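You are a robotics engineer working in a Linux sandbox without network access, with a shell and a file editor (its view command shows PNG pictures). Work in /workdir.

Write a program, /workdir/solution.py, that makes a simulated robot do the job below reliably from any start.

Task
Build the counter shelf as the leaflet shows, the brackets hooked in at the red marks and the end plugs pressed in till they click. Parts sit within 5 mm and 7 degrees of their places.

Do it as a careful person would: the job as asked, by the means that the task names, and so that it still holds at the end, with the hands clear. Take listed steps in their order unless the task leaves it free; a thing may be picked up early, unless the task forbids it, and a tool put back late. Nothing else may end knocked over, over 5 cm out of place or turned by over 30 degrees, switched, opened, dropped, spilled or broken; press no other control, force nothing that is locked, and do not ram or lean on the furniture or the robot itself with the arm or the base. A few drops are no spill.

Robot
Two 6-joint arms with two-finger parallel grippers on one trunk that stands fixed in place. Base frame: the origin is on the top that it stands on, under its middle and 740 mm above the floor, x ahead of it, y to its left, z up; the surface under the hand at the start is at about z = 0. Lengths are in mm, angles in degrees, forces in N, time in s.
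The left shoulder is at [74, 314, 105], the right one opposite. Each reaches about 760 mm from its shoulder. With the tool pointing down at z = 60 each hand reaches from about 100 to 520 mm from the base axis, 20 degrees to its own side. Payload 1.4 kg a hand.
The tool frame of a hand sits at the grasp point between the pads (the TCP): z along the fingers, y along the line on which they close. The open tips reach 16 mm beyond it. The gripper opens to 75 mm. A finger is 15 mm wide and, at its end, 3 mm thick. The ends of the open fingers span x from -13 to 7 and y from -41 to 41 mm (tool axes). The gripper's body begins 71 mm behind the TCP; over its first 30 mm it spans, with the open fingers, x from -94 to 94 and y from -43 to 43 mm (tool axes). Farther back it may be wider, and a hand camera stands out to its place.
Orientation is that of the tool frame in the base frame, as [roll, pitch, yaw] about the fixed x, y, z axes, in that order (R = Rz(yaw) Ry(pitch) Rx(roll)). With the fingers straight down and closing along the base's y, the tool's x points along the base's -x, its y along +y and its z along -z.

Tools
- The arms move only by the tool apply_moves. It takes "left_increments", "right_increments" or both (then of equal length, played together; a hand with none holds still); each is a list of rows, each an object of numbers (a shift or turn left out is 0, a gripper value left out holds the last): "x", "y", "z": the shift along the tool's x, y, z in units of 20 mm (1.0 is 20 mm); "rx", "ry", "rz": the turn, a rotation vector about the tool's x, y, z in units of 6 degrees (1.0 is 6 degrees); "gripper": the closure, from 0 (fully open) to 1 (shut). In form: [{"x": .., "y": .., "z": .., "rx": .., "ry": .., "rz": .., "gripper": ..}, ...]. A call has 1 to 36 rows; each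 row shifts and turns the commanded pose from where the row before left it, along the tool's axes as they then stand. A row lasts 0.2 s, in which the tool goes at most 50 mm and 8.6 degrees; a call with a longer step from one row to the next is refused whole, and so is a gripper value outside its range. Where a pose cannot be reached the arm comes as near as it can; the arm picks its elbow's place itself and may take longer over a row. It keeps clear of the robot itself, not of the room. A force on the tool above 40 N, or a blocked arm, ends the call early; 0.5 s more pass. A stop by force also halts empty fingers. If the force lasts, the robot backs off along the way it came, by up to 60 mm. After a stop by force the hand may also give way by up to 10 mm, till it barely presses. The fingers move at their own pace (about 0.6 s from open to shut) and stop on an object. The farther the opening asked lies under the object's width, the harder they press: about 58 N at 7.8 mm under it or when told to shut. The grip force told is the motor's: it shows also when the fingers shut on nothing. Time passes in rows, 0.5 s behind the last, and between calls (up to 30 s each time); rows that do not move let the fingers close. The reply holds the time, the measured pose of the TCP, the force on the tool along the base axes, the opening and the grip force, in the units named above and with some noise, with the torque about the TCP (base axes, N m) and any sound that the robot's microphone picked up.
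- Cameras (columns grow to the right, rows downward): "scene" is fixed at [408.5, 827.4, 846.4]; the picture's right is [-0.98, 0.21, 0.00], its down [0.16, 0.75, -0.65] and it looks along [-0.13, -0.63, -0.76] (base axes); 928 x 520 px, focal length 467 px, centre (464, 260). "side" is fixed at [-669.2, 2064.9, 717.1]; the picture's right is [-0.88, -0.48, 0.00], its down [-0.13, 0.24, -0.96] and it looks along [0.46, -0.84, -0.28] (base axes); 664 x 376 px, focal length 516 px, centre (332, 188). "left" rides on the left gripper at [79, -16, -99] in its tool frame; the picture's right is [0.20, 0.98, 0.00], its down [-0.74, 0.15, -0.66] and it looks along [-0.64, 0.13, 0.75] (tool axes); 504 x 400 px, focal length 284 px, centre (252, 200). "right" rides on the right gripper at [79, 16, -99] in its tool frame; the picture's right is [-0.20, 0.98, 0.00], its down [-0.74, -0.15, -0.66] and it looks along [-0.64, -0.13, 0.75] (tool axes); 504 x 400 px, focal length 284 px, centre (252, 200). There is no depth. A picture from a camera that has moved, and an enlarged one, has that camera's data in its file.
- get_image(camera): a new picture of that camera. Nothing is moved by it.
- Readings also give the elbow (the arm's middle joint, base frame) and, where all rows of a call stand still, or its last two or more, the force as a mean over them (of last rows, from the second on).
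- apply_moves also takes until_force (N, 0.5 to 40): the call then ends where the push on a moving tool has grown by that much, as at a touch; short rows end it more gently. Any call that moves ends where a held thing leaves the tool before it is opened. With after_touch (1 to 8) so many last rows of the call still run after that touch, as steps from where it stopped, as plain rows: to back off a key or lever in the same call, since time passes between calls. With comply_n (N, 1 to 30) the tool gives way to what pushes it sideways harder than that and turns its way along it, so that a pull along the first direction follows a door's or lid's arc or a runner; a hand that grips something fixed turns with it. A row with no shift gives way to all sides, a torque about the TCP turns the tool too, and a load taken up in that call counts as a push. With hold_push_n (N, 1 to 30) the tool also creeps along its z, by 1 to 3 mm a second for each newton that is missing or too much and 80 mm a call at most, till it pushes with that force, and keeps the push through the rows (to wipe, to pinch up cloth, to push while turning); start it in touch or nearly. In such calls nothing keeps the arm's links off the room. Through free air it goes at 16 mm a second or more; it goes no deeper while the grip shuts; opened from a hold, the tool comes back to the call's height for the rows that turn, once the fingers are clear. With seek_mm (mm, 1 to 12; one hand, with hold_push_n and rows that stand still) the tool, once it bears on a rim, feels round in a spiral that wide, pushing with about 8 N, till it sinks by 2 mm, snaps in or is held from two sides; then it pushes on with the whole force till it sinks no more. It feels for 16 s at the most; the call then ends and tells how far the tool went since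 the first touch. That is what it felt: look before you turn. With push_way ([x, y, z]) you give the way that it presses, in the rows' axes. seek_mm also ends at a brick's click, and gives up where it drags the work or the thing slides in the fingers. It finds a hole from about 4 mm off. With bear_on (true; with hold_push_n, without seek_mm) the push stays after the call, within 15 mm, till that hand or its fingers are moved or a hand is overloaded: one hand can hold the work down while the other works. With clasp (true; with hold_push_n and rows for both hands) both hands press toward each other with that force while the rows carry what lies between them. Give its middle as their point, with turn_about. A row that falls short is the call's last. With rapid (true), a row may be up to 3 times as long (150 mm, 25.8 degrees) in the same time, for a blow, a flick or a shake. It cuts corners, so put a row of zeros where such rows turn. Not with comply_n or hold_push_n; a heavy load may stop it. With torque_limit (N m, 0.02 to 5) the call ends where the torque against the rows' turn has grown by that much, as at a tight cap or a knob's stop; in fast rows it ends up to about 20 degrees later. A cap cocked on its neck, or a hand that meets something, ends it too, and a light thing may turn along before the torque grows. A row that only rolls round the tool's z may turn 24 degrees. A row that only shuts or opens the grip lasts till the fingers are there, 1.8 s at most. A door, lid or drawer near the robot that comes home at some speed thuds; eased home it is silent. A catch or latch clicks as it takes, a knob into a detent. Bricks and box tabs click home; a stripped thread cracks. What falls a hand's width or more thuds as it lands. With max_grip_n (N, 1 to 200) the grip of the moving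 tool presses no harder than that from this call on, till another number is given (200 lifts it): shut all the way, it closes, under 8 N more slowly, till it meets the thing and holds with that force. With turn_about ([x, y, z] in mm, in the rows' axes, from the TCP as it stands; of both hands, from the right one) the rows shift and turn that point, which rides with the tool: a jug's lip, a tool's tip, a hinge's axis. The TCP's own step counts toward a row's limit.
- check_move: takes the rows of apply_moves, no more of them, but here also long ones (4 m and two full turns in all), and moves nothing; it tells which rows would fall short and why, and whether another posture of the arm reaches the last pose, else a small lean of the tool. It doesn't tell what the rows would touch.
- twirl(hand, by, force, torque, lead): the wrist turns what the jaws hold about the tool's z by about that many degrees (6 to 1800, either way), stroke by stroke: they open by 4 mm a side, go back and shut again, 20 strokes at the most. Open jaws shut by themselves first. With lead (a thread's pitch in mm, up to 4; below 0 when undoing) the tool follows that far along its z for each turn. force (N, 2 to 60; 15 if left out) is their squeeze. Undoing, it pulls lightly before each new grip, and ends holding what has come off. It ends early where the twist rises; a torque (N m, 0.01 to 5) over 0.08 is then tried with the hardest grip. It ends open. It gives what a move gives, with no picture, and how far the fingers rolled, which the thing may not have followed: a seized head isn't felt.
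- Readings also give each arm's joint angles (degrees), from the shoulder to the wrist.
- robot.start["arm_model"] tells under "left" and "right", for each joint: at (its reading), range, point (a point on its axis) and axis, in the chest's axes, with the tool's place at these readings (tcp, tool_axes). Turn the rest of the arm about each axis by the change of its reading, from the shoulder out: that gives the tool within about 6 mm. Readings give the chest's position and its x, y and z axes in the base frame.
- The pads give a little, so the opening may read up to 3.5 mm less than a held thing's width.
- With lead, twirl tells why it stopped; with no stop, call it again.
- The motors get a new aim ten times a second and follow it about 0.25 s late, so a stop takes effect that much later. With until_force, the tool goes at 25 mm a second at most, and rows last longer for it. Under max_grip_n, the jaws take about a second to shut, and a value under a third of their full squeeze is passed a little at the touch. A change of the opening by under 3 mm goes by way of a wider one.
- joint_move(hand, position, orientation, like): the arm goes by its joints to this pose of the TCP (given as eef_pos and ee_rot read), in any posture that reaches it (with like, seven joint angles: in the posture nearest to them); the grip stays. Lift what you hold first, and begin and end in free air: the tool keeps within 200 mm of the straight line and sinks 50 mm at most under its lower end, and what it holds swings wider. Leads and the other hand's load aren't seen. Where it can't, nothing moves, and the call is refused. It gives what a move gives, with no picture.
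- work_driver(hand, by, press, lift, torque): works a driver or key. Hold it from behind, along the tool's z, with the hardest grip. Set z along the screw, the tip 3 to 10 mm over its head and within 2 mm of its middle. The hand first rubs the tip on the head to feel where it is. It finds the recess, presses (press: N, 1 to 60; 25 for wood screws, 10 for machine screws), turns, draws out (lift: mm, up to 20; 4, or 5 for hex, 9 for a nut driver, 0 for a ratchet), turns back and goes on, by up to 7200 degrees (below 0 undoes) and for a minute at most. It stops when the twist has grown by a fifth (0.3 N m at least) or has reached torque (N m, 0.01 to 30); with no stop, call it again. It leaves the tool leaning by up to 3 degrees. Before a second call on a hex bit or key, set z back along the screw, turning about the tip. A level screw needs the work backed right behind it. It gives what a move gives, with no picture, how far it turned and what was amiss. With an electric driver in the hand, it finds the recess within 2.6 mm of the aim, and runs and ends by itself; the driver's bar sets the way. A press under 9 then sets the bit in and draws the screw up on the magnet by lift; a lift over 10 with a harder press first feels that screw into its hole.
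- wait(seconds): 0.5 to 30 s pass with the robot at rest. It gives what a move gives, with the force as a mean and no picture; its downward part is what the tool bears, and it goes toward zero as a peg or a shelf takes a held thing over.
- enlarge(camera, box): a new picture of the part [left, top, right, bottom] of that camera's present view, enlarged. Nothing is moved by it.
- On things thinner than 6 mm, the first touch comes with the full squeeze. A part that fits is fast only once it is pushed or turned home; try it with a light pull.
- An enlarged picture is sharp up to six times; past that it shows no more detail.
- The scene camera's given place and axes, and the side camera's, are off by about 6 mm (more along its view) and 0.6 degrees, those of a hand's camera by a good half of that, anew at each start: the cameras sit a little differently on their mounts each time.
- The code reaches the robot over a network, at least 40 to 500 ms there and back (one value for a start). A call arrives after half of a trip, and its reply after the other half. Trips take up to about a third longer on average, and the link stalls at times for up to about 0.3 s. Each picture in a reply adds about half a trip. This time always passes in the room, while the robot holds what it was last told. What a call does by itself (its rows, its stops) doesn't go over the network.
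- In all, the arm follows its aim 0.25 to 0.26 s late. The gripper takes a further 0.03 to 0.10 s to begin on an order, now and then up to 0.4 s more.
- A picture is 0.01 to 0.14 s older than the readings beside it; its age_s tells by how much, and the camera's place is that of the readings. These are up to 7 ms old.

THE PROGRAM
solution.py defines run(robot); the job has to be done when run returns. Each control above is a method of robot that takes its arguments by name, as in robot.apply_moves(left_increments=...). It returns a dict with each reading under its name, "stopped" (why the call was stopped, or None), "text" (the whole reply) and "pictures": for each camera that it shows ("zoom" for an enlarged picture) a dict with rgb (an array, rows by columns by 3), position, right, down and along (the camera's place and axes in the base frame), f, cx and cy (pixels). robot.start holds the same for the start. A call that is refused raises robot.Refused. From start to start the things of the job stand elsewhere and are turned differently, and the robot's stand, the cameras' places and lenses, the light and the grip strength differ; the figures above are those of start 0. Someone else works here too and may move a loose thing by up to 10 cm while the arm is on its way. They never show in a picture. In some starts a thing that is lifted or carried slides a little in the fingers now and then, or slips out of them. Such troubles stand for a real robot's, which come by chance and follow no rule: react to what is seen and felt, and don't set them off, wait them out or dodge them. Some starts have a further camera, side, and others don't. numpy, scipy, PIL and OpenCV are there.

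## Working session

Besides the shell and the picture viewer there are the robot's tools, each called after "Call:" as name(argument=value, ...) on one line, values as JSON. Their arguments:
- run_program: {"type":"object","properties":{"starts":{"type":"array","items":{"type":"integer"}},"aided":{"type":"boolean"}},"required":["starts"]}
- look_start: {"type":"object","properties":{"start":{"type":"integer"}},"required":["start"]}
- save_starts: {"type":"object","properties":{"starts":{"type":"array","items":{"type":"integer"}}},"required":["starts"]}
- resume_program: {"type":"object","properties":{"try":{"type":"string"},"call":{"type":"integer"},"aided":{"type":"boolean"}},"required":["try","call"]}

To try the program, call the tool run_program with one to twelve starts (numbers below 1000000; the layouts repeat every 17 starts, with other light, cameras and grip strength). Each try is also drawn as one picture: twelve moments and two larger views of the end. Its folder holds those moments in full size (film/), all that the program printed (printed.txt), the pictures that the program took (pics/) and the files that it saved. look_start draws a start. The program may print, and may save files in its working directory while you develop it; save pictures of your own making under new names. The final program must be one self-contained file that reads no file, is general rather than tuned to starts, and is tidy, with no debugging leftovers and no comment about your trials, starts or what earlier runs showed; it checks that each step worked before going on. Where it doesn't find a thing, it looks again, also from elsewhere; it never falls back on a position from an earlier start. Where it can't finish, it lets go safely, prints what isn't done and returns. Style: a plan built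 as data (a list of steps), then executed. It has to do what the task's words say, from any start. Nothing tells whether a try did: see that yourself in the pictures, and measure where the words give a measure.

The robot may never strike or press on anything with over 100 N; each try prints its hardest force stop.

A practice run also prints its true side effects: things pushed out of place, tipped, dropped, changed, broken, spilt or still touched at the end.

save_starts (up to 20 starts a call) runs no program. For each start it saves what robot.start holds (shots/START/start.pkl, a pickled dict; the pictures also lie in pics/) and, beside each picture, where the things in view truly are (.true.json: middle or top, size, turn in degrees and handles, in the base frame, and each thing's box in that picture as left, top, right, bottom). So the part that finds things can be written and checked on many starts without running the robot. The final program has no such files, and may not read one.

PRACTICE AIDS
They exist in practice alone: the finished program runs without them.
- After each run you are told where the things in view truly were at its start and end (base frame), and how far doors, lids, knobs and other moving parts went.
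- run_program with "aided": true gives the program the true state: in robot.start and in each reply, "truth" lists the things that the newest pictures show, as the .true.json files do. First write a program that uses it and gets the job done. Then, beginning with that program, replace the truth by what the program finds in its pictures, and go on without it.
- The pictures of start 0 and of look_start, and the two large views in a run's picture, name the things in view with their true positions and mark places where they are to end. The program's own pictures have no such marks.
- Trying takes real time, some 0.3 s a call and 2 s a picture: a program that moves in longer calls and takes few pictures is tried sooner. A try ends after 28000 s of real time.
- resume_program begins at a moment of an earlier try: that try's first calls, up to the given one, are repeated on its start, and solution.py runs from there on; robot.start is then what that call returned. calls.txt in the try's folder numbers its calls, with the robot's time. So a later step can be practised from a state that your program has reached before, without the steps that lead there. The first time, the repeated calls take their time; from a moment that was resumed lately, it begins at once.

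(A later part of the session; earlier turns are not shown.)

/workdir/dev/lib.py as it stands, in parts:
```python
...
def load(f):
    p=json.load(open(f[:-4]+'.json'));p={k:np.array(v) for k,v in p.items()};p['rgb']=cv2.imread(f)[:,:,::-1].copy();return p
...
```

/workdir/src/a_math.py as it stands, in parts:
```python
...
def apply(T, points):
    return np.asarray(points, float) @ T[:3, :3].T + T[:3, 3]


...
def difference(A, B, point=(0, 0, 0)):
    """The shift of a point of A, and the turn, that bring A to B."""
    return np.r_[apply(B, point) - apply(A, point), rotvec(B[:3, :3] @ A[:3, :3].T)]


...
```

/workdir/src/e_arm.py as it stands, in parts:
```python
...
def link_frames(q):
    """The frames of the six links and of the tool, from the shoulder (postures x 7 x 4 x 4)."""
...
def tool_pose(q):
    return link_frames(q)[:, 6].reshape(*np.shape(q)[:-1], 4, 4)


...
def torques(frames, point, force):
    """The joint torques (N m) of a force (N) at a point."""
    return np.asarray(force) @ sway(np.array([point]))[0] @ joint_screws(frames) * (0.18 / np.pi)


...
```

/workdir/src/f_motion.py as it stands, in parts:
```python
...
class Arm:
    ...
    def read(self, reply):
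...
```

Call:
run_program(starts=[7])

```text
start 7: the program ran to its end; ended at 358 s after 144 calls; force stops 0; side effects: none; picture: runs/019_start7/film.png
truly, at the start (base frame, mm): shelf plinth middle [296.0, 70.0, 35.0], turned -90.0 degrees; slotted upright middle [381.0, 330.0, 28.0], turned -90.0 degrees; hook bracket middle [313.0, 383.0, 35.0], turned -90.0 degrees; hook bracket middle [468.0, 383.0, 35.0], turned -90.0 degrees; shelf board middle [381.0, 490.0, 56.0], turned -180.0 degrees; front rail middle [401.0, 433.0, 24.0], turned 0.0 degrees; slotted upright middle [379.0, -201.0, 28.0], turned -90.0 degrees; hook bracket middle [353.0, -127.0, 7.0], turned -30.0 degrees; hook bracket middle [466.0, -254.0, 35.0], turned -90.0 degrees; shelf board middle [379.0, -361.0, 56.0], turned 0.0 degrees; front rail middle [399.0, -304.0, 24.0], turned 0.0 degrees; end plug middle [147.0, 396.0, 12.0], turned 160.0 degrees; end plug middle [244.0, -308.0, 20.0], turned -90.0 degrees; shelf parts tray middle [379.0, -279.0, 21.0], turned -90.0 degrees; shelf parts tray middle [381.0, 408.0, 21.0], turned -90.0 degrees; counter shelf leaflet middle [512.0, 70.0, 133.0], turned -90.0 degrees
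truly, at the end (base frame, mm): shelf plinth middle [296.0, 70.0, 35.0], turned -90.0 degrees; slotted upright middle [351.0, -50.0, 158.0], turned -90.0 degrees; hook bracket middle [266.0, 196.0, 31.0], turned -97.0 degrees; hook bracket middle [468.0, 383.0, 35.0], turned -90.0 degrees; shelf board middle [381.0, 489.0, 56.0], turned -180.0 degrees; front rail middle [401.0, 433.0, 24.0], turned 0.0 degrees; slotted upright middle [351.0, 190.0, 158.0], turned -90.0 degrees; hook bracket middle [353.0, -127.0, 7.0], turned -30.0 degrees; hook bracket middle [468.0, -254.0, 35.0], turned -90.0 degrees; shelf board middle [380.0, -360.0, 56.0], turned 0.0 degrees; front rail middle [401.0, -304.0, 24.0], turned 0.0 degrees; end plug middle [147.0, 396.0, 12.0], turned 160.0 degrees; end plug middle [246.0, -307.0, 20.0], turned -90.0 degrees; shelf parts tray middle [381.0, 408.0, 21.0], turned -90.0 degrees; counter shelf leaflet middle [512.0, 70.0, 133.0], turned -90.0 degrees; shelf parts tray middle [381.0, -279.0, 21.0], turned -90.0 degrees
```

```bash
cd /workdir; tail -n +29 runs/019_start7/log.txt | cut -c1-150 | grep -v "^ *\(File\|\^\|~\)" | head -70; grep -v "get_image\|enlarge" runs/019_start7/text.txt | grep -n "^2[57] " | cut -c1-1200
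```

```text
   42 c22 lift [-0.7 -0.1 9.4 0.3 -1.1 0.2]
   45 c23     mv r 12 lag [-0.1 0.2 0.3 -1.0 -0.2 -0.1] F [-0.1 -0.4 -1.4]
   45 c23 lift2 [-0.2 -0.3 0.5 -0.0 -0.1 0.2]
   45 c24   pic8 right 0.5s pli0.6 bra0.7 bra0.9 boa0.6 rai0.8 rig0.8 *upr0.8
   52 c25     mv r 25 lag [-0.2 -1.2 0.7 1.6 2.3 0.5] F [-0.6 0.1 -1.8]
   52 c26   pic9 right 0.0s *upr0.9 MISS plinth
   57 c27     mv l 18 lag [-0.5 -0.5 -1.2 1.2 1.6 1.2] F [-0.5 -0.2 1.2]
   57 c28   pic10 left 0.4s *pli0.8 upr0.8 *upr0.9 lef0.7
   57 c29   pic11 left 0.1s pli0.9 upr0.7
   57 c29 off [-1.6 -10.3 -30.1 -2.7 0.7 -0.7] 1.72
   63 c30     mv r 22 lag [-0.1 0.2 0.1 1.9 1.1 0.2] F [0.4 0.7 -1.1]
   66 c31     mv r 13 lag [0.0 0.3 0.4 1.3 0.9 -0.2] F [-0.2 0.2 -1.4]
   70 c32     mv r 12 lag [0.0 0.4 0.3 1.5 1.0 0.1] F [-0.2 -1.9 -3.1]
   70 c32 settled [0.6 -0.6 0.5 -0.2 -0.0 -0.0]
   70 c33   pic12 left 0.2s *pli0.7 upr0.8 *upr0.8 lef0.7
   70 c34   pic13 left 0.1s pli0.8 upr0.8
   70 c34 off [0.3 -1.3 0.1 0.0 0.3 -0.2] 1.37
   73 c35     mv r 12 lag [0.1 0.4 0.7 0.7 0.9 0.1] F [-0.7 -2.5 -2.8]
   76 c36     mv r 12 lag [-0.0 0.5 0.7 1.6 1.0 0.4] F [0.2 -3.5 -4.0]
   80 c37     mv r 13 lag [0.0 0.4 0.8 1.6 1.1 0.0] F [-0.7 -1.6 -1.5]
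   80 c37 settled [0.3 0.7 0.9 0.5 -0.1 -0.1]
   80 c38   pic14 left 0.2s *pli0.8 upr0.8 *upr0.8 lef0.7
   80 c39   pic15 left 0.1s pli0.9 upr0.8
   80 c39 off [0.5 1.6 1.0 0.3 -0.2 -0.1] 1.28
   84 c40     mv r 12 lag [-0.0 0.6 0.3 1.9 1.0 0.2] F [-0.4 -1.0 -2.4]
   87 c41     mv r 12 lag [0.0 0.8 -0.2 2.2 1.0 0.2] F [-0.4 1.1 -1.4]
   90 c42     mv r 12 lag [-0.0 0.9 0.6 1.7 0.9 0.3] F [0.3 -1.6 -2.8]
   90 c42 settled [-0.7 -0.1 5.3 0.4 -0.1 0.1]
   94 c43     mv r 18 lag [0.0 1.4 -0.3 2.5 1.0 0.5] F [0.4 -0.6 -2.0]
   94 c43 way 1 [0.3 -1.4 2.0 0.3 -0.2 -0.1] [0.4 -0.6 -2.0]
   94 c44   pic16 left 0.3s *pli0.8 upr0.8 lef0.7 *upr0.7
   94 c45   pic17 left 0.1s pli0.9 upr0.8
   94 c45 off [0.8 -0.6 2.2 0.3 -0.0 0.0]
  102 c46     mv r 31 lag [0.0 -0.7 -1.5 -0.6 -1.7 -0.2] F [-0.9 1.3 3.4]
  102 c46 way 2 [0.2 -0.5 -1.2 0.6 0.1 -0.1] [-0.9 1.3 3.4]
  102 c47   pic18 left 0.5s *pli0.8 upr0.8 lef0.7 MISS upright
  102 c48   pic19 left 0.2s pli0.9 *upr0.6
  102 c48 off [0.8 0.0 -0.8 0.4 -0.1 -0.2]
  110 c50     mv r 20 lag [0.2 0.9 1.9 -3.3 -1.7 1.0] F [0.6 -1.1 0.0]
  110 c50 back [0.4 -2.8 11.3 -1.5 1.3 0.9]
  110 c51   pic20 left 0.3s *pli0.8 upr0.8 lef0.7 *upr0.8
  110 c52   pic21 left 0.1s pli0.9 upr0.6
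  110 c53   pic22 right 0.2s *upr0.9 MISS plinth
  110 c53 final [3.8 2.0 -0.8 0.9 -0.4 -0.1] [-118.0 51.2 17.8 1.0]
  117 c54     mv l 21 lag [-0.1 -0.5 -0.0 -1.3 -1.6 -1.0] F [-0.3 0.9 -0.2]
  120 c55     mv r 14 lag [0.1 -0.0 1.8 -3.1 -1.6 1.3] F [0.6 -1.6 -0.5]
  126 c56     mv r 25 lag [-13.3 -6.7 9.0 -4.3 10.9 -1.1] F [0.9 0.2 1.9]
  126 c56 CHECKPOINT 1 cpu 7.53
  126 c56 ===== right upright
  126 c56 left [381.4 331.5 27.0] 20 3 2.94 0.62 1.00 0.81
  126 c56 grasp left [0.0 -5.9 101.0] [0.0 1.0 -0.2] [0.0 -0.2 -1.0] 26.20
  131 c58     mv l 14 lag [0.4 -1.4 -0.8 -0.9 -1.2 1.0] F [0.3 1.0 0.8]
  131 c59   pic23 left 0.5s pli0.9 *upr0.8 bra0.8 bra0.9 boa0.9 rai1.0 lef0.7
  136 c60     mv l 18 lag [0.1 -0.2 -0.1 0.2 -0.0 -0.0] F [-0.6 1.1 0.0]
  136 c60 pre [0.5 -0.3 -1.9 0.0 0.1 -0.2]
  136 c61   pic24 left 0.2s pli1.0 *upr0.9 bra1.0 bra1.0 boa0.9 rai1.0 lef0.7
  141 c62     mv l 21 lag [-0.1 0.1 -0.2 0.4 -0.1 -0.0] F [0.1 0.0 0.4]
  144 c63     mv l 12 lag [-0.2 0.2 -0.0 0.2 -0.1 0.0] F [1.9 0.7 -0.1]
  144 c63 at [0.5 1.1 1.1 0.0 -0.2 0.3]
  146 c64 gap 25.70
  151 c65     mv l 22 lag [-0.1 1.6 0.3 -0.5 -0.4 0.1] F [1.5 -0.2 -1.7]
  151 c65 lift [-0.1 -0.5 5.4 0.1 -1.0 0.0]
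  154 c66     mv l 12 lag [-0.2 0.5 0.2 -0.4 -0.3 -0.1] F [0.4 -1.2 -2.7]
  154 c66 lift2 [-0.5 -0.0 0.1 -0.1 0.1 -0.0]
  154 c67   pic25 left 0.5s pli0.9 bra0.8 boa0.9 rai1.0 lef0.8 *upr0.9
  165 c69     mv l 43 lag [-0.3 -0.8 -0.6 0.3 0.1 -0.5] F [-0.9 -0.8 -0.7]
  165 c70   pic26 left 0.0s *upr0.9 MISS plinth
  170 c71     mv r 18 lag [0.2 3.0 5.0 -14.4 -1.8 4.2] F [0.4 -0.7 1.0]
  170 c72   pic27 right 0.3s *pli0.8 *upr0.7 bra0.9 rig0.5
  170 c73   pic28 right 0.1s pli0.9 upr0.8
15:25 apply_moves clock: 51.8 | left_eef_pos: [265.4, 421.7, 381.5] | left_ee_rot: [-179.5, 68.7, -148.7] | left_ft_force: [1.1, -0.1, 0.7] | left_torque: [-0.06, 0.01, 0.01] | left_finger_gap: 75.0 | left_finger_force: 0.0 | left_joint angles: [-30.5, -35.8, 0.0, 90.5, 56.6, 90.3, 0.3] | left_elbow: [-56.0, 231.9, 318.9] | right_eef_pos: [335.6, 193.5, 260.9] | right_ee_rot: [149.0, 80.0, 150.6] | right_ft_force: [-0.6, 0.1, -1.8] | right_torque: [0.0, 0.04, 0.0] | right_finger_gap: 25.7 | right_finger_force: 57.1 | right_joint angles: [76.3, 39.4, 0.0, 51.5, 28.3, 162.2, 33.2] | right_elbow: [104.1, -118.2, 309.0] | right joints allow a turn about the tool's z of: [80.0, -150.0] | chest position: [-0.1, 0.1, 105.0] | chest axes: [[1.0, 0.0, 0.0], [0.0, 1.0, 0.0], [0.0, 0.0, 1.0]]
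16:27 apply_moves clock: 56.6 | left_eef_pos: [280.4, 264.7, 137.7] | left_ee_rot: [-123.9, -20.3, -131.3] | left_ft_force: [-0.5, -0.2, 1.2] | left_torque: [0.03, 0.01, 0.0] | left_finger_gap: 75.0 | left_finger_force: 0.1 | left_joint angles: [-33.9, -14.2, 0.0, 135.9, 55.6, 31.6, 27.3] | left_elbow: [23.1, 275.1, 361.1] | right_eef_pos: [335.7, 193.8, 260.6] | right_ee_rot: [149.0, 80.1, 150.5] | right_ft_force: [0.5, -0.6, -0.1] | right_torque: [0.03, 0.03, 0.03] | right_finger_gap: 25.7 | right_finger_force: 56.8 | right_joint angles: [76.3, 39.5, 0.0, 51.6, 27.9, 162.4, 32.9] | right_elbow: [104.0, -117.2, 309.1] | left joints allow a turn about the tool's z of: [160.0, -90.0] | chest position: [-0.1, 0.1, 105.0] | chest axes: [[1.0, 0.0, 0.0], [0.0, 1.0, 0.0], [0.0, 0.0, 1.0]]
```

```bash
cd /workdir; tail -n +99 runs/019_start7/log.txt | cut -c1-130 | grep -v "^ *\(File\|\^\|~\)" | head -150; grep -v "get_image\|enlarge" runs/019_start7/text.txt | grep "^\(50\|56\|71\) " | sed 's/left_eef.*left_elbow//' | cut -c1-1200
```

```text
  170 c73 off [0.4 2.4 -16.5 -0.1 0.0 0.2] 1.76
  175 c74     mv l 17 lag [-0.1 0.4 0.1 2.2 -0.6 0.1] F [-0.3 -1.0 -1.0]
  179 c75     mv l 13 lag [-0.1 0.4 0.1 1.9 -0.5 -0.1] F [0.2 -0.3 -1.7]
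  182 c76     mv l 13 lag [-0.1 0.3 0.4 1.6 -0.5 -0.0] F [-0.5 -0.7 -1.5]
  182 c76 settled [0.3 -0.1 -0.4 0.2 0.1 0.0]
  182 c77   pic29 right 0.1s *pli0.6 *upr0.7 bra0.8 rig0.5
  182 c78   pic30 right 0.1s pli0.8 upr0.8
  182 c78 off [-0.7 0.4 -0.8 -0.2 0.6 0.1] 1.68
  186 c79     mv l 12 lag [-0.2 0.5 0.7 1.2 -0.7 0.3] F [0.1 0.2 -2.4]
  189 c80     mv l 12 lag [-0.1 0.5 0.8 1.2 -0.9 0.0] F [1.0 0.4 -2.3]
  192 c81     mv l 13 lag [-0.2 0.7 0.9 1.6 -0.6 -0.1] F [0.0 0.6 -2.8]
  192 c81 settled [0.4 -0.9 3.0 -0.5 -0.2 -0.2]
  192 c82   pic31 right 0.1s *pli0.8 *upr0.7 bra0.9 rig0.7
  192 c83   pic32 right 0.1s pli0.8 upr0.8
  192 c83 off [1.1 -1.9 2.8 -0.6 -0.1 -0.1] 1.67
  196 c84     mv l 13 lag [-0.2 0.7 0.9 1.3 -0.5 0.3] F [-0.6 -1.6 -2.3]
  196 c84 settled [-0.1 -0.4 0.4 -0.3 0.1 -0.0]
  201 c85     mv l 20 lag [-0.2 -0.1 0.1 2.3 -0.6 0.1] F [-1.6 0.2 -1.0]
  201 c85 way 1 [0.4 0.5 -8.7 0.7 0.2 0.1] [-1.6 0.2 -1.0]
  201 c86   pic33 right 0.2s *pli0.8 bra0.9 rig0.7 *upr0.7
  201 c87   pic34 right 0.1s pli0.8 upr0.8
  201 c87 off [-0.2 2.1 -8.5 0.7 0.1 0.1]
  211 c89     mv l 37 lag [-0.3 -1.0 -0.7 -1.1 0.8 -0.3] F [-2.2 -0.4 2.3]
  211 c89 way 2 [1.4 1.9 -1.2 0.2 -0.4 0.6] [-2.2 -0.4 2.3]
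  211 c90   pic35 right 0.2s *pli0.8 bra0.9 rig0.7 *upr0.8
  211 c91   pic36 right 0.1s pli0.8 upr0.9
  211 c91 off [1.8 1.5 -1.2 0.1 -0.1 0.4]
  219 c93     mv l 20 lag [-0.0 0.9 2.4 -5.5 0.5 0.3] F [0.3 -1.9 -1.0]
  219 c93 back [-2.2 0.8 6.9 2.2 0.9 -0.4]
  219 c94   pic37 right 0.1s *pli0.8 *upr0.8 bra0.9 rig0.7
  219 c95   pic38 right 0.1s pli0.8 upr0.9
  219 c96   pic39 left 0.2s *pli0.8 *upr0.8 upr0.8
  219 c96 final [1.5 1.2 -1.0 0.0 0.1 -0.1] [121.2 53.5 18.0 1.0]
  225 c97     mv r 19 lag [1.1 8.5 5.6 -20.8 -1.8 6.5] F [-0.5 0.5 -0.9]
  232 c98     mv r 29 lag [-12.8 -7.6 11.9 -5.1 12.6 -0.7] F [-0.8 -0.4 -2.3]
  236 c99     mv l 17 lag [0.1 0.5 3.2 -6.1 0.4 0.8] F [0.3 -1.7 -0.7]
  243 c100     mv l 31 lag [11.5 -3.9 7.1 -4.9 -12.4 1.4] F [-0.1 0.0 0.1]
  243 c100 CHECKPOINT 2 cpu 12.07
  243 c100 ===== lower left bracket
  243 c100 left [312.4 383.4 35.0] 124 33 3.47 1.00 1.00 0.97
  243 c100 left [468.0 383.6 34.6] 70 19 3.47 1.00 1.00 0.97
  243 c100 right [466.7 -254.4 35.5] 94 0 0.00 0.93 0.00 0.83
  243 c100 grasp left [0.0 -69.0 -7.8] [0.0 0.5 -0.9] [0.0 -0.9 -0.5] 13.60
  247 c102     mv l 11 lag [3.0 -1.0 4.6 -3.6 -2.9 -1.0] F [-0.3 0.2 1.2]
  247 c103   pic40 left 0.4s pli0.6 *bra0.9 bra0.8 boa0.8 rai0.7 lef0.7
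  252 c104     mv l 15 lag [2.5 0.5 5.4 -5.2 -3.9 0.3] F [0.3 1.6 0.5]
  252 c104 pre [2.5 2.7 21.3 3.4 1.6 -0.7]
  252 c105   pic41 left 0.2s pli0.7 *bra0.8 bra0.8 boa0.8 rai0.8 lef0.7
  256 c106     mv l 17 lag [1.8 0.9 5.4 -5.7 -3.5 -0.4] F [-0.5 -0.1 0.1]
  260 c107     mv l 16 lag [2.1 1.0 5.2 -5.6 -3.8 -0.5] F [-0.4 0.6 -0.2]
  260 c107 at [1.3 1.5 10.3 1.1 0.4 -0.5]
  261 c108 gap 12.70
  267 c109     mv l 22 lag [2.4 0.4 5.9 -4.8 -3.5 0.1] F [1.0 0.9 -0.2]
  267 c109 lift [3.9 1.4 10.4 0.3 0.3 0.3]
  270 c110     mv l 12 lag [2.4 0.6 5.5 -4.9 -3.5 -0.0] F [-0.6 -0.1 -0.8]
  270 c110 lift2 [2.3 0.9 9.0 0.3 0.4 0.1]
  270 c111   pic42 left 0.4s pli0.9 *bra0.8 boa0.9 rai0.9 lef0.6
  275 c112     mv l 17 lag [2.4 0.3 6.3 -5.1 -3.3 0.0] F [-0.1 -0.3 -0.3]
  278 c113     mv l 13 lag [1.4 -2.4 4.5 -2.9 -3.0 -0.5] F [1.1 0.6 1.3]
  278 c114   pic43 left 0.3s pli0.9 *bra0.7 bra0.6 boa1.0 rai0.9 *upr0.7 lef0.7
  285 c115     mv r 28 lag [0.5 0.6 1.4 -4.4 -1.0 1.4] F [0.6 -0.8 1.8]
  285 c116   pic44 right 0.4s pli0.6 *bra0.4 bra0.9 boa0.8 *upr0.7 lef0.8
  285 c117   pic45 right 0.1s pli0.8 boa0.6 upr0.7
  285 c117 off [18.9 -2.3 14.4 2.4 1.1 0.1] 0.77
  291 c118     mv l 20 lag [0.8 -3.1 5.7 -4.2 -1.8 -0.5] F [0.4 0.1 -0.8]
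  295 c119     mv l 15 lag [0.8 -2.9 5.7 -4.3 -1.7 -0.3] F [0.1 0.7 -0.4]
  298 c120     mv l 14 lag [0.8 -2.6 5.5 -4.3 -1.7 -0.4] F [0.3 -0.6 -1.1]
  298 c120 settled [2.3 -1.7 10.3 -0.5 -0.3 0.2]
  298 c121   pic46 right 0.2s pli0.5 *bra0.7 *upr0.7 lef0.8
  298 c122   pic47 right 0.1s pli0.5 bra0.8 upr0.6
  298 c122 off [4.4 -2.5 8.3 -0.6 0.0 -0.1] 0.72
  303 c123     mv l 15 lag [0.7 -2.8 5.6 -4.1 -1.7 -0.5] F [0.3 -0.5 -1.1]
  307 c124     mv l 16 lag [0.8 -2.6 5.6 -4.4 -1.8 -0.4] F [-0.3 0.5 -1.7]
  311 c125     mv l 16 lag [0.9 -2.5 5.7 -4.5 -1.8 -0.3] F [0.4 -0.8 -0.3]
  311 c125 settled [2.3 -2.4 12.7 -0.6 -0.7 0.0]
  311 c126   pic48 right 0.2s pli0.5 *bra0.8 boa0.6 *upr0.7 lef0.9
  311 c127   pic49 right 0.1s bra0.8 upr0.6
  311 c127 off [2.2 -1.9 14.4 -0.2 -1.1 0.0] 0.68
  315 c128     mv l 16 lag [1.0 -2.5 5.6 -4.6 -1.8 -0.2] F [0.2 0.2 -0.6]
  319 c129     mv l 16 lag [0.9 -2.5 5.5 -4.4 -1.6 -0.3] F [0.9 0.0 -0.2]
  323 c130     mv l 16 lag [0.7 -2.5 5.7 -4.7 -1.6 -0.4] F [0.1 -0.1 -1.1]
  323 c130 settled [2.2 -1.1 12.3 -0.4 -0.5 0.0]
  328 c131     mv l 22 lag [0.6 -2.6 6.2 -1.6 -3.0 -0.8] F [-2.1 -0.4 -1.2]
  328 c131 way 1 [11.6 -4.3 16.7 -0.8 -2.8 0.0] [-2.1 -0.4 -1.2]
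  328 c132   pic50 right 0.2s *bra0.7 bra0.4 boa0.5 *upr0.7 lef0.6
  328 c133   pic51 right 0.1s bra0.7 upr0.7
  328 c133 off [11.6 -3.0 21.7 -0.8 -2.9 0.1]
  334 c134     mv l 19 lag [0.9 -2.3 5.8 -3.7 -2.3 -0.4] F [-0.8 0.5 -0.8]
  334 c134 way 2 [12.6 -6.5 21.6 -1.5 -3.7 0.1] [-0.8 0.5 -0.8]
  334 c135   pic52 right 0.2s pli0.4 *bra0.6 bra0.9 boa0.5 rai0.7 *upr0.7 lef0.7
  334 c136   pic53 right 0.1s bra0.8 upr0.7
  334 c136 off [11.4 -5.7 25.8 -1.6 -3.7 0.2]
  340 c138     mv l 20 lag [1.1 -3.0 5.8 -5.3 -1.8 0.2] F [1.0 -0.6 -0.8]
  340 c138 back [1.0 -2.1 11.5 -0.1 -0.2 0.2]
  340 c139   pic54 right 0.4s pli0.5 bra0.4 boa0.7 *upr0.7 MISS bracket
  340 c140   pic55 right 0.4s boa0.7 upr0.8 MISS bracket
  340 c141   pic56 left 0.6s pli0.9 bra0.7 boa0.9 rai0.8 *upr0.8 lef0.8 *bra0.7
  340 c141 final [12.5 0.8 5.0 -4.2 2.8 -1.5] [0.7 -22.5 97.0 1.0]
  347 c142     mv r 15 lag [1.1 2.9 3.0 -7.9 -2.2 0.1] F [-0.2 0.9 -0.8]
  354 c143     mv r 33 lag [-13.9 -6.5 11.1 -4.5 11.5 -0.9] F [0.9 0.1 -1.9]
  358 c144     mv l 14 lag [0.8 -2.8 5.2 -4.4 -1.9 -0.1] F [0.5 0.3 0.0]
  358 c144 Traceback (most recent call last):
    do_step(W,step,built)
    park(arm)
    arm.go(arm.rest)
    self.world.play({self: self.paced(self.route(goal))})
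    raise Failed(f"no free way for the {self.name} arm")
prog.Failed: no free way for the left arm

  358 c144 END cpu 20.35
50 apply_moves clock: 110.2 | : [23.9, 274.9, 360.9] | right_eef_pos: [301.6, 195.2, 167.9] | right_ee_rot: [156.6, 80.8, 156.2] | right_ft_force: [0.6, -1.1, 0.0] | right_torque: [0.0, 0.04, 0.04] | right_finger_gap: 47.8 | right_finger_force: 0.1 | right_joint angles: [80.4, 40.9, 0.0, 67.4, 23.5, 167.3, 44.7] | right_elbow: [92.0, -110.2, 305.2] | right joints allow a turn about the tool's z of: [70.0, -60.0] | chest position: [-0.1, 0.1, 105.0] | chest axes: [[1.0, 0.0, 0.0], [0.0, 1.0, 0.0], [0.0, 0.0, 1.0]]
56 apply_moves clock: 126.0 | : [-50.9, 234.0, 322.9] | right_eef_pos: [238.4, -426.1, 353.9] | right_ee_rot: [174.6, 68.9, 143.0] | right_ft_force: [0.9, 0.2, 1.9] | right_torque: [-0.01, -0.05, -0.04] | right_finger_gap: 47.8 | right_finger_force: 0.0 | right_joint angles: [-43.4, -43.2, 0.0, 100.0, 54.6, 78.7, -2.3] | right_elbow: [-56.9, -190.1, 297.1] | right joints allow a turn about the tool's z of: [130.0, -120.0] | chest position: [-0.1, 0.1, 105.0] | chest axes: [[1.0, 0.0, 0.0], [0.0, 1.0, 0.0], [0.0, 0.0, 1.0]]
71 apply_moves clock: 170.3 | : [79.9, 244.1, 366.0] | right_eef_pos: [329.4, -102.8, 79.0] | right_ee_rot: [105.5, 9.8, 159.5] | right_ft_force: [0.4, -0.7, 1.0] | right_torque: [-0.05, 0.02, -0.02] | right_finger_gap: 47.8 | right_finger_force: 0.0 | right_joint angles: [7.9, 3.3, 0.0, 154.4, -39.9, 34.3, 56.4] | right_elbow: [95.1, -295.1, 369.0] | right joints allow a turn about the tool's z of: [60.0, -180.0] | chest position: [-0.1, 0.1, 105.0] | chest axes: [[1.0, 0.0, 0.0], [0.0, 1.0, 0.0], [0.0, 0.0, 1.0]]
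```

```bash
cd /workdir; export OMP_NUM_THREADS=1; cat > dev/lagc.py <<'E'
exec(open('/workdir/dev/lib.py').read())
R=pickle.load(open(glob.glob(f'/workdir/runs/{sys.argv[1]}*')[0]+'/rec.pkl','rb'));a,b=map(int,sys.argv[2:4])
for c,n,h,rap,aim,mot,F,loc in R:
    if a<=c<=b: print(c,n[0],h,rap,'aim',tool_pose(aim)[:3,3].round(0),'meas-aim',difference(tool_pose(aim),tool_pose(mot)).round(1),'F',F,'q',aim.round(0))
E
python3 dev/lagc.py 019 40 56;python3 dev/lagc.py 019 84 100; python3 dev/lagc.py 018 25 54 | grep -v " True .*upr\|upright True"; grep "^\(46\|49\|89\|92\) " runs/019_start7/text.txt | sed 's/_joint angles[^|]*//g; s/[a-z]*_elbow[^|]*//g' | cut -c1-700
```

```text
40 r upright True aim [278. 490. 139.] meas-aim [ -0.9  -0.3 -12.1  -2.4   1.2   0.8] F [-0.4 -1.  -2.4] q [ 76.  40.  55.  26. -74.  35.]
41 r upright True aim [278. 491. 139.] meas-aim [ -1.2   0.5 -11.   -2.3   1.1   0.8] F [-0.4  1.1 -1.4] q [ 76.  39.  55.  26. -74.  35.]
42 r upright True aim [278. 490. 138.] meas-aim [ -0.7   0.6 -16.4  -2.7   1.2   0.7] F [ 0.3 -1.6 -2.8] q [ 76.  39.  56.  26. -74.  35.]
43 r upright True aim [277. 491. 124.] meas-aim [ -1.1   1.6 -16.8  -2.9   1.4   0.8] F [ 0.4 -0.6 -2. ] q [ 76.  39.  60.  22. -74.  35.]
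46 r upright True aim [274. 493.  47.] meas-aim [ 2.3  0.1 19.7  2.4 -1.7 -1.3] F [-0.9  1.3  3.4] q [ 76.  41.  70.  16. -71.  35.]
50 r None True aim [241. 494.  74.] meas-aim [  0.3   1.5 -11.6   1.3  -1.2  -1.2] F [ 0.6 -1.1  0. ] q [ 80.  40.  65.  27. -76.  44.]
54 l None False aim [209. 126. 265.] meas-aim [ 3.5 -4.7  6.9 -0.4 -2.4 -1.2] F [-0.3  0.9 -0.2] q [ 31. -34.  90.  58.   1.  -0.]
55 r None True aim [231. 497.  63.] meas-aim [ 0.4  0.1 -3.   2.3 -1.3 -1.2] F [ 0.6 -1.6 -0.5] q [ 82.  41.  66.  28. -78.  48.]
56 r None False aim [ 200. -116.  268.] meas-aim [-21.2 -10.8 -18.7   1.3  -3.5  -2.8] F [0.9 0.2 1.9] q [-30. -37.  91.  59.   0.  -1.]
84 l upright True aim [ 288. -352.  100.] meas-aim [ -2.6   1.4 -14.5   3.    1.2  -0.7] F [-0.6 -1.6 -2.3] q [-70.   8. 111.  -7.  68. -28.]
85 l upright True aim [ 288. -353.   82.] meas-aim [-3.1  1.5 -5.9  2.2  1.  -0.8] F [-1.6  0.2 -1. ] q [-70.  10. 114. -11.  68. -28.]
89 l upright True aim [ 282. -350.   12.] meas-aim [ 0.4 -3.6 14.3 -2.7 -1.3  0.5] F [-2.2 -0.4  2.3] q [-70.  15. 120. -17.  66. -28.]
93 l None True aim [ 249. -356.   35.] meas-aim [ 0.5  0.1 -8.6 -1.7 -0.8  0.4] F [ 0.3 -1.9 -1. ] q [-75.  12. 119.  -8.  71. -36.]
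97 r None True aim [243. 176. -28.] meas-aim [ -4.    4.5 -17.8   2.1  -1.   -2.1] F [-0.5  0.5 -0.9] q [  3.  -2. 159. -35.  60.  51.]
98 r None False aim [ 204. -126.  272.] meas-aim [-18.9  -6.2 -30.9   3.   -3.2  -1. ] F [-0.8 -0.4 -2.3] q [-30. -34.  89.  59.  -2.  -1.]
99 l None True aim [ 234. -356.   45.] meas-aim [  0.6   2.3 -10.4  -1.4  -0.8   0.3] F [ 0.3 -1.7 -0.7] q [-77.  10. 118.  -3.  74. -41.]
100 l None False aim [201. 120. 269.] meas-aim [ -6.9   9.6 -13.5  -1.8  -3.5  -0.6] F [-0.1  0.   0.1] q [ 30. -36.  91.  58.   1.  -2.]
25 r upright False aim [276. 499. 133.] meas-aim [  0.2 -10.7   2.1  -3.2   0.7  -0.3] F [-0.3 -1.9 -2.6] q [ 76.  41.  52.  29. -72.  35.]
27 l None False aim [279. -62.   6.] meas-aim [ 29.8  43.6  18.2   7.5 -15.7  -0.1] F [-1.2  0.7  0.4] q [ 18.   9. 117.  72. -42. -96.]
50 r None True aim [244. 491. 101.] meas-aim [  1.    2.5 -16.5  -1.9   0.7   0.4] F [1.1 1.7 0.9] q [ 80.  37.  65.  27. -75.  44.]
54 l None True aim [306.  12.  20.] meas-aim [ 18.5  35.4  24.9   5.3 -12.3   0.7] F [-0.5  0.6 -0.4] q [ 29.  11. 109.  72. -39. -83.]
46 apply_moves clock: 102.2 | left_eef_pos: [279.2, 264.2, 136.2] | left_ee_rot: [-123.5, -21.3, -131.0] | left_ft_force: [0.2, 0.4, 0.6] | left_torque: [0.02, 0.03, -0.01] | left_finger_gap: 75.0 | left_finger_force: 0.0 | left| | right_eef_pos: [335.9, 193.1, 171.4] | right_ee_rot: [168.7, 80.2, 169.4] | right_ft_force: [-0.9, 1.3, 3.4] | right_torque: [0.01, 0.12, -0.01] | right_finger_gap: 25.7 | right_finger_force: 57.5 | right| | right joints allow a turn about the tool's z of: [80.0, -20.0] | chest position: [-0.1, 0.1, 105.0] | chest axes: [[1.0, 0.0, 0.0], [0.0, 1.0, 0.0], [0.0, 0.0, 1.0]]
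49 apply_moves clock: 105.5 | left_eef_pos: [279.2, 264.2, 136.1] | left_ee_rot: [-123.5, -21.3, -131.0] | left_ft_force: [-0.2, 0.8, 0.5] | left_mean force: [-0.19, 0.04, 0.32] | left_torque: [0.0, 0.02, -0.02] | left_finger_gap: 75.0 | left_finger_force: 0.1 | left| | right_eef_pos: [335.2, 192.7, 172.2] | right_ee_rot: [168.4, 80.2, 168.9] | right_ft_force: [0.4, 0.9, -1.4] | right_mean force: [-0.02, 0.25, -0.13] | right_torque: [-0.03, 0.01, 0.01] | right_finger_gap: 47.8 | right_finger_force: 0.1 | right| | right hand out of reach, approached as far as the arm can: row 1 (row 1: the arm can't take that pose from this posture; short by 0.0 mm and 3.0 degrees) | right joints allow a turn
89 apply_moves clock: 211.2 | left_eef_pos: [342.8, -53.6, 131.0] | left_ee_rot: [-154.6, 79.3, -155.0] | left_ft_force: [-2.2, -0.4, 2.3] | left_torque: [0.02, -0.11, 0.15] | left_finger_gap: 25.7 | left_finger_force: 57.6 | left| | right_eef_pos: [326.1, -101.8, 77.6] | right_ee_rot: [105.3, 9.4, 159.9] | right_ft_force: [-0.1, 0.8, 1.1] | right_torque: [0.01, 0.02, -0.02] | right_finger_gap: 47.8 | right_finger_force: 0.0 | right| | left joints allow a turn about the tool's z of: [150.0, -90.0] | chest position: [-0.1, 0.1, 105.0] | chest axes: [[1.0, 0.0, 0.0], [0.0, 1.0, 0.0], [0.0, 0.0, 1.0]]
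92 apply_moves clock: 214.1 | left_eef_pos: [342.1, -54.1, 131.7] | left_ee_rot: [-153.8, 79.3, -154.2] | left_ft_force: [0.6, 0.4, 0.1] | left_mean force: [-0.24, -0.02, -0.18] | left_torque: [0.0, 0.02, -0.01] | left_finger_gap: 47.8 | left_finger_force: 0.0 | left| | left hand out of reach, approached as far as the arm can: row 1 (row 1: the arm can't take that pose from this posture; short by 0.0 mm and 3.0 degrees) | right_eef_pos: [326.0, -101.8, 77.5] | right_ee_rot: [105.3, 9.4, 159.9] | right_ft_force: [0.2, 0.5, 0.9] | right_mean force: [-0.04, -0.4, 0.95] | right_torque: [-0.03, 0.03, -0.02] | right_finger_gap: 47.8 | right_finger_force: 0.1 | right| | left joints allow a turn abo
```

```bash
cd /workdir; export OMP_NUM_THREADS=1; cat > dev/fric.py <<'E'
exec(open('/workdir/dev/lib.py').read())
D=[]
for f in sorted(glob.glob('/workdir/runs/016_start*/log.pkl')):
    L=pickle.load(open(f,'rb'));prev=np.array([30,-35,90,60,0,0.]);row=[]
    for i in range(0,len(L),2):
        q=L[i][0];s=np.sign(q-prev)*(abs(q-prev)>4);prev=q;fr=link_frames(q)[0]
        tau=sum(torques(fr, apply(fr[l], p), (0,0,-w))*(np.arange(6)<=l) for l,p,w in WEIGHTS)
        for k in (0,1): row.append((s,tau,L[i+k][1][0],L[i+k][1][1:].mean(0),k))
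    D+=row
    print(f.split('/')[-2],[np.array([-(r[0]*r[2]) for r in row if r[4]==k]).mean(0) for k in (0,1)])
S,T,E,E2=(np.array([d[i] for d in D]) for i in range(4))
for j in range(6):
    m=S[:,j]!=0;A=np.c_[-S[:,j],-S[:,j]*abs(T[:,j]),np.ones(len(S)),T[:,j]][m];c=np.linalg.lstsq(A,E[m,j],rcond=None)[0]
    print(j+1,'fric,fric/Nm,off,off/Nm',c.round(3),'res',(E[m,j]-A@c).std().round(2),'tau',T[:,j].min().round(1),T[:,j].max().round(1))
E
python3 dev/fric.py; python3 dev/face.py 019 "19,upr,0,-13.1,-15,15,50,125" "21,upr,0,-13.1,-15,15,50,125"  "38,upr,0,13.1,-15,15,50,125"
```

```text
016_start24 [array([0.38, 0.89, 0.9 , 1.05, 1.41, 1.67]), array([0.33, 0.88, 1.  , 1.19, 1.48, 1.69])]
016_start41 [array([0.29, 0.87, 0.99, 1.03, 1.41, 1.51]), array([0.24, 0.87, 1.07, 1.17, 1.44, 1.54])]
016_start58 [array([0.46, 0.95, 1.01, 1.09, 1.47, 1.68]), array([0.41, 0.9 , 1.01, 1.14, 1.54, 1.59])]
016_start7 [array([0.36, 0.9 , 1.01, 1.18, 1.47, 1.65]), array([0.23, 0.82, 1.07, 1.28, 1.52, 1.63])]
016_start75 [array([0.27, 0.89, 0.93, 1.12, 1.46, 1.65]), array([0.18, 0.83, 1.05, 1.17, 1.57, 1.65])]
016_start92 [array([0.39, 0.82, 0.87, 1.03, 1.37, 1.5 ]), array([0.19, 0.86, 1.08, 1.23, 1.48, 1.59])]
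1 fric,fric/Nm,off,off/Nm [ 0.43  0.   -0.18  0.  ] res 0.24 tau 0.0 0.0
2 fric,fric/Nm,off,off/Nm [ 0.61  0.11 -0.05  0.06] res 0.21 tau 2.8 6.5
3 fric,fric/Nm,off,off/Nm [ 0.21  0.18 -0.16  0.07] res 0.33 tau 4.8 6.0
4 fric,fric/Nm,off,off/Nm [ 1.31 -0.04 -1.05  1.17] res 0.4 tau 0.6 1.2
5 fric,fric/Nm,off,off/Nm [ 1.47 -1.06  0.23  1.82] res 0.25 tau -0.3 0.2
6 fric,fric/Nm,off,off/Nm [ 1.58 -1.71 -0.1   5.29] res 0.42 tau -0.0 0.0
```

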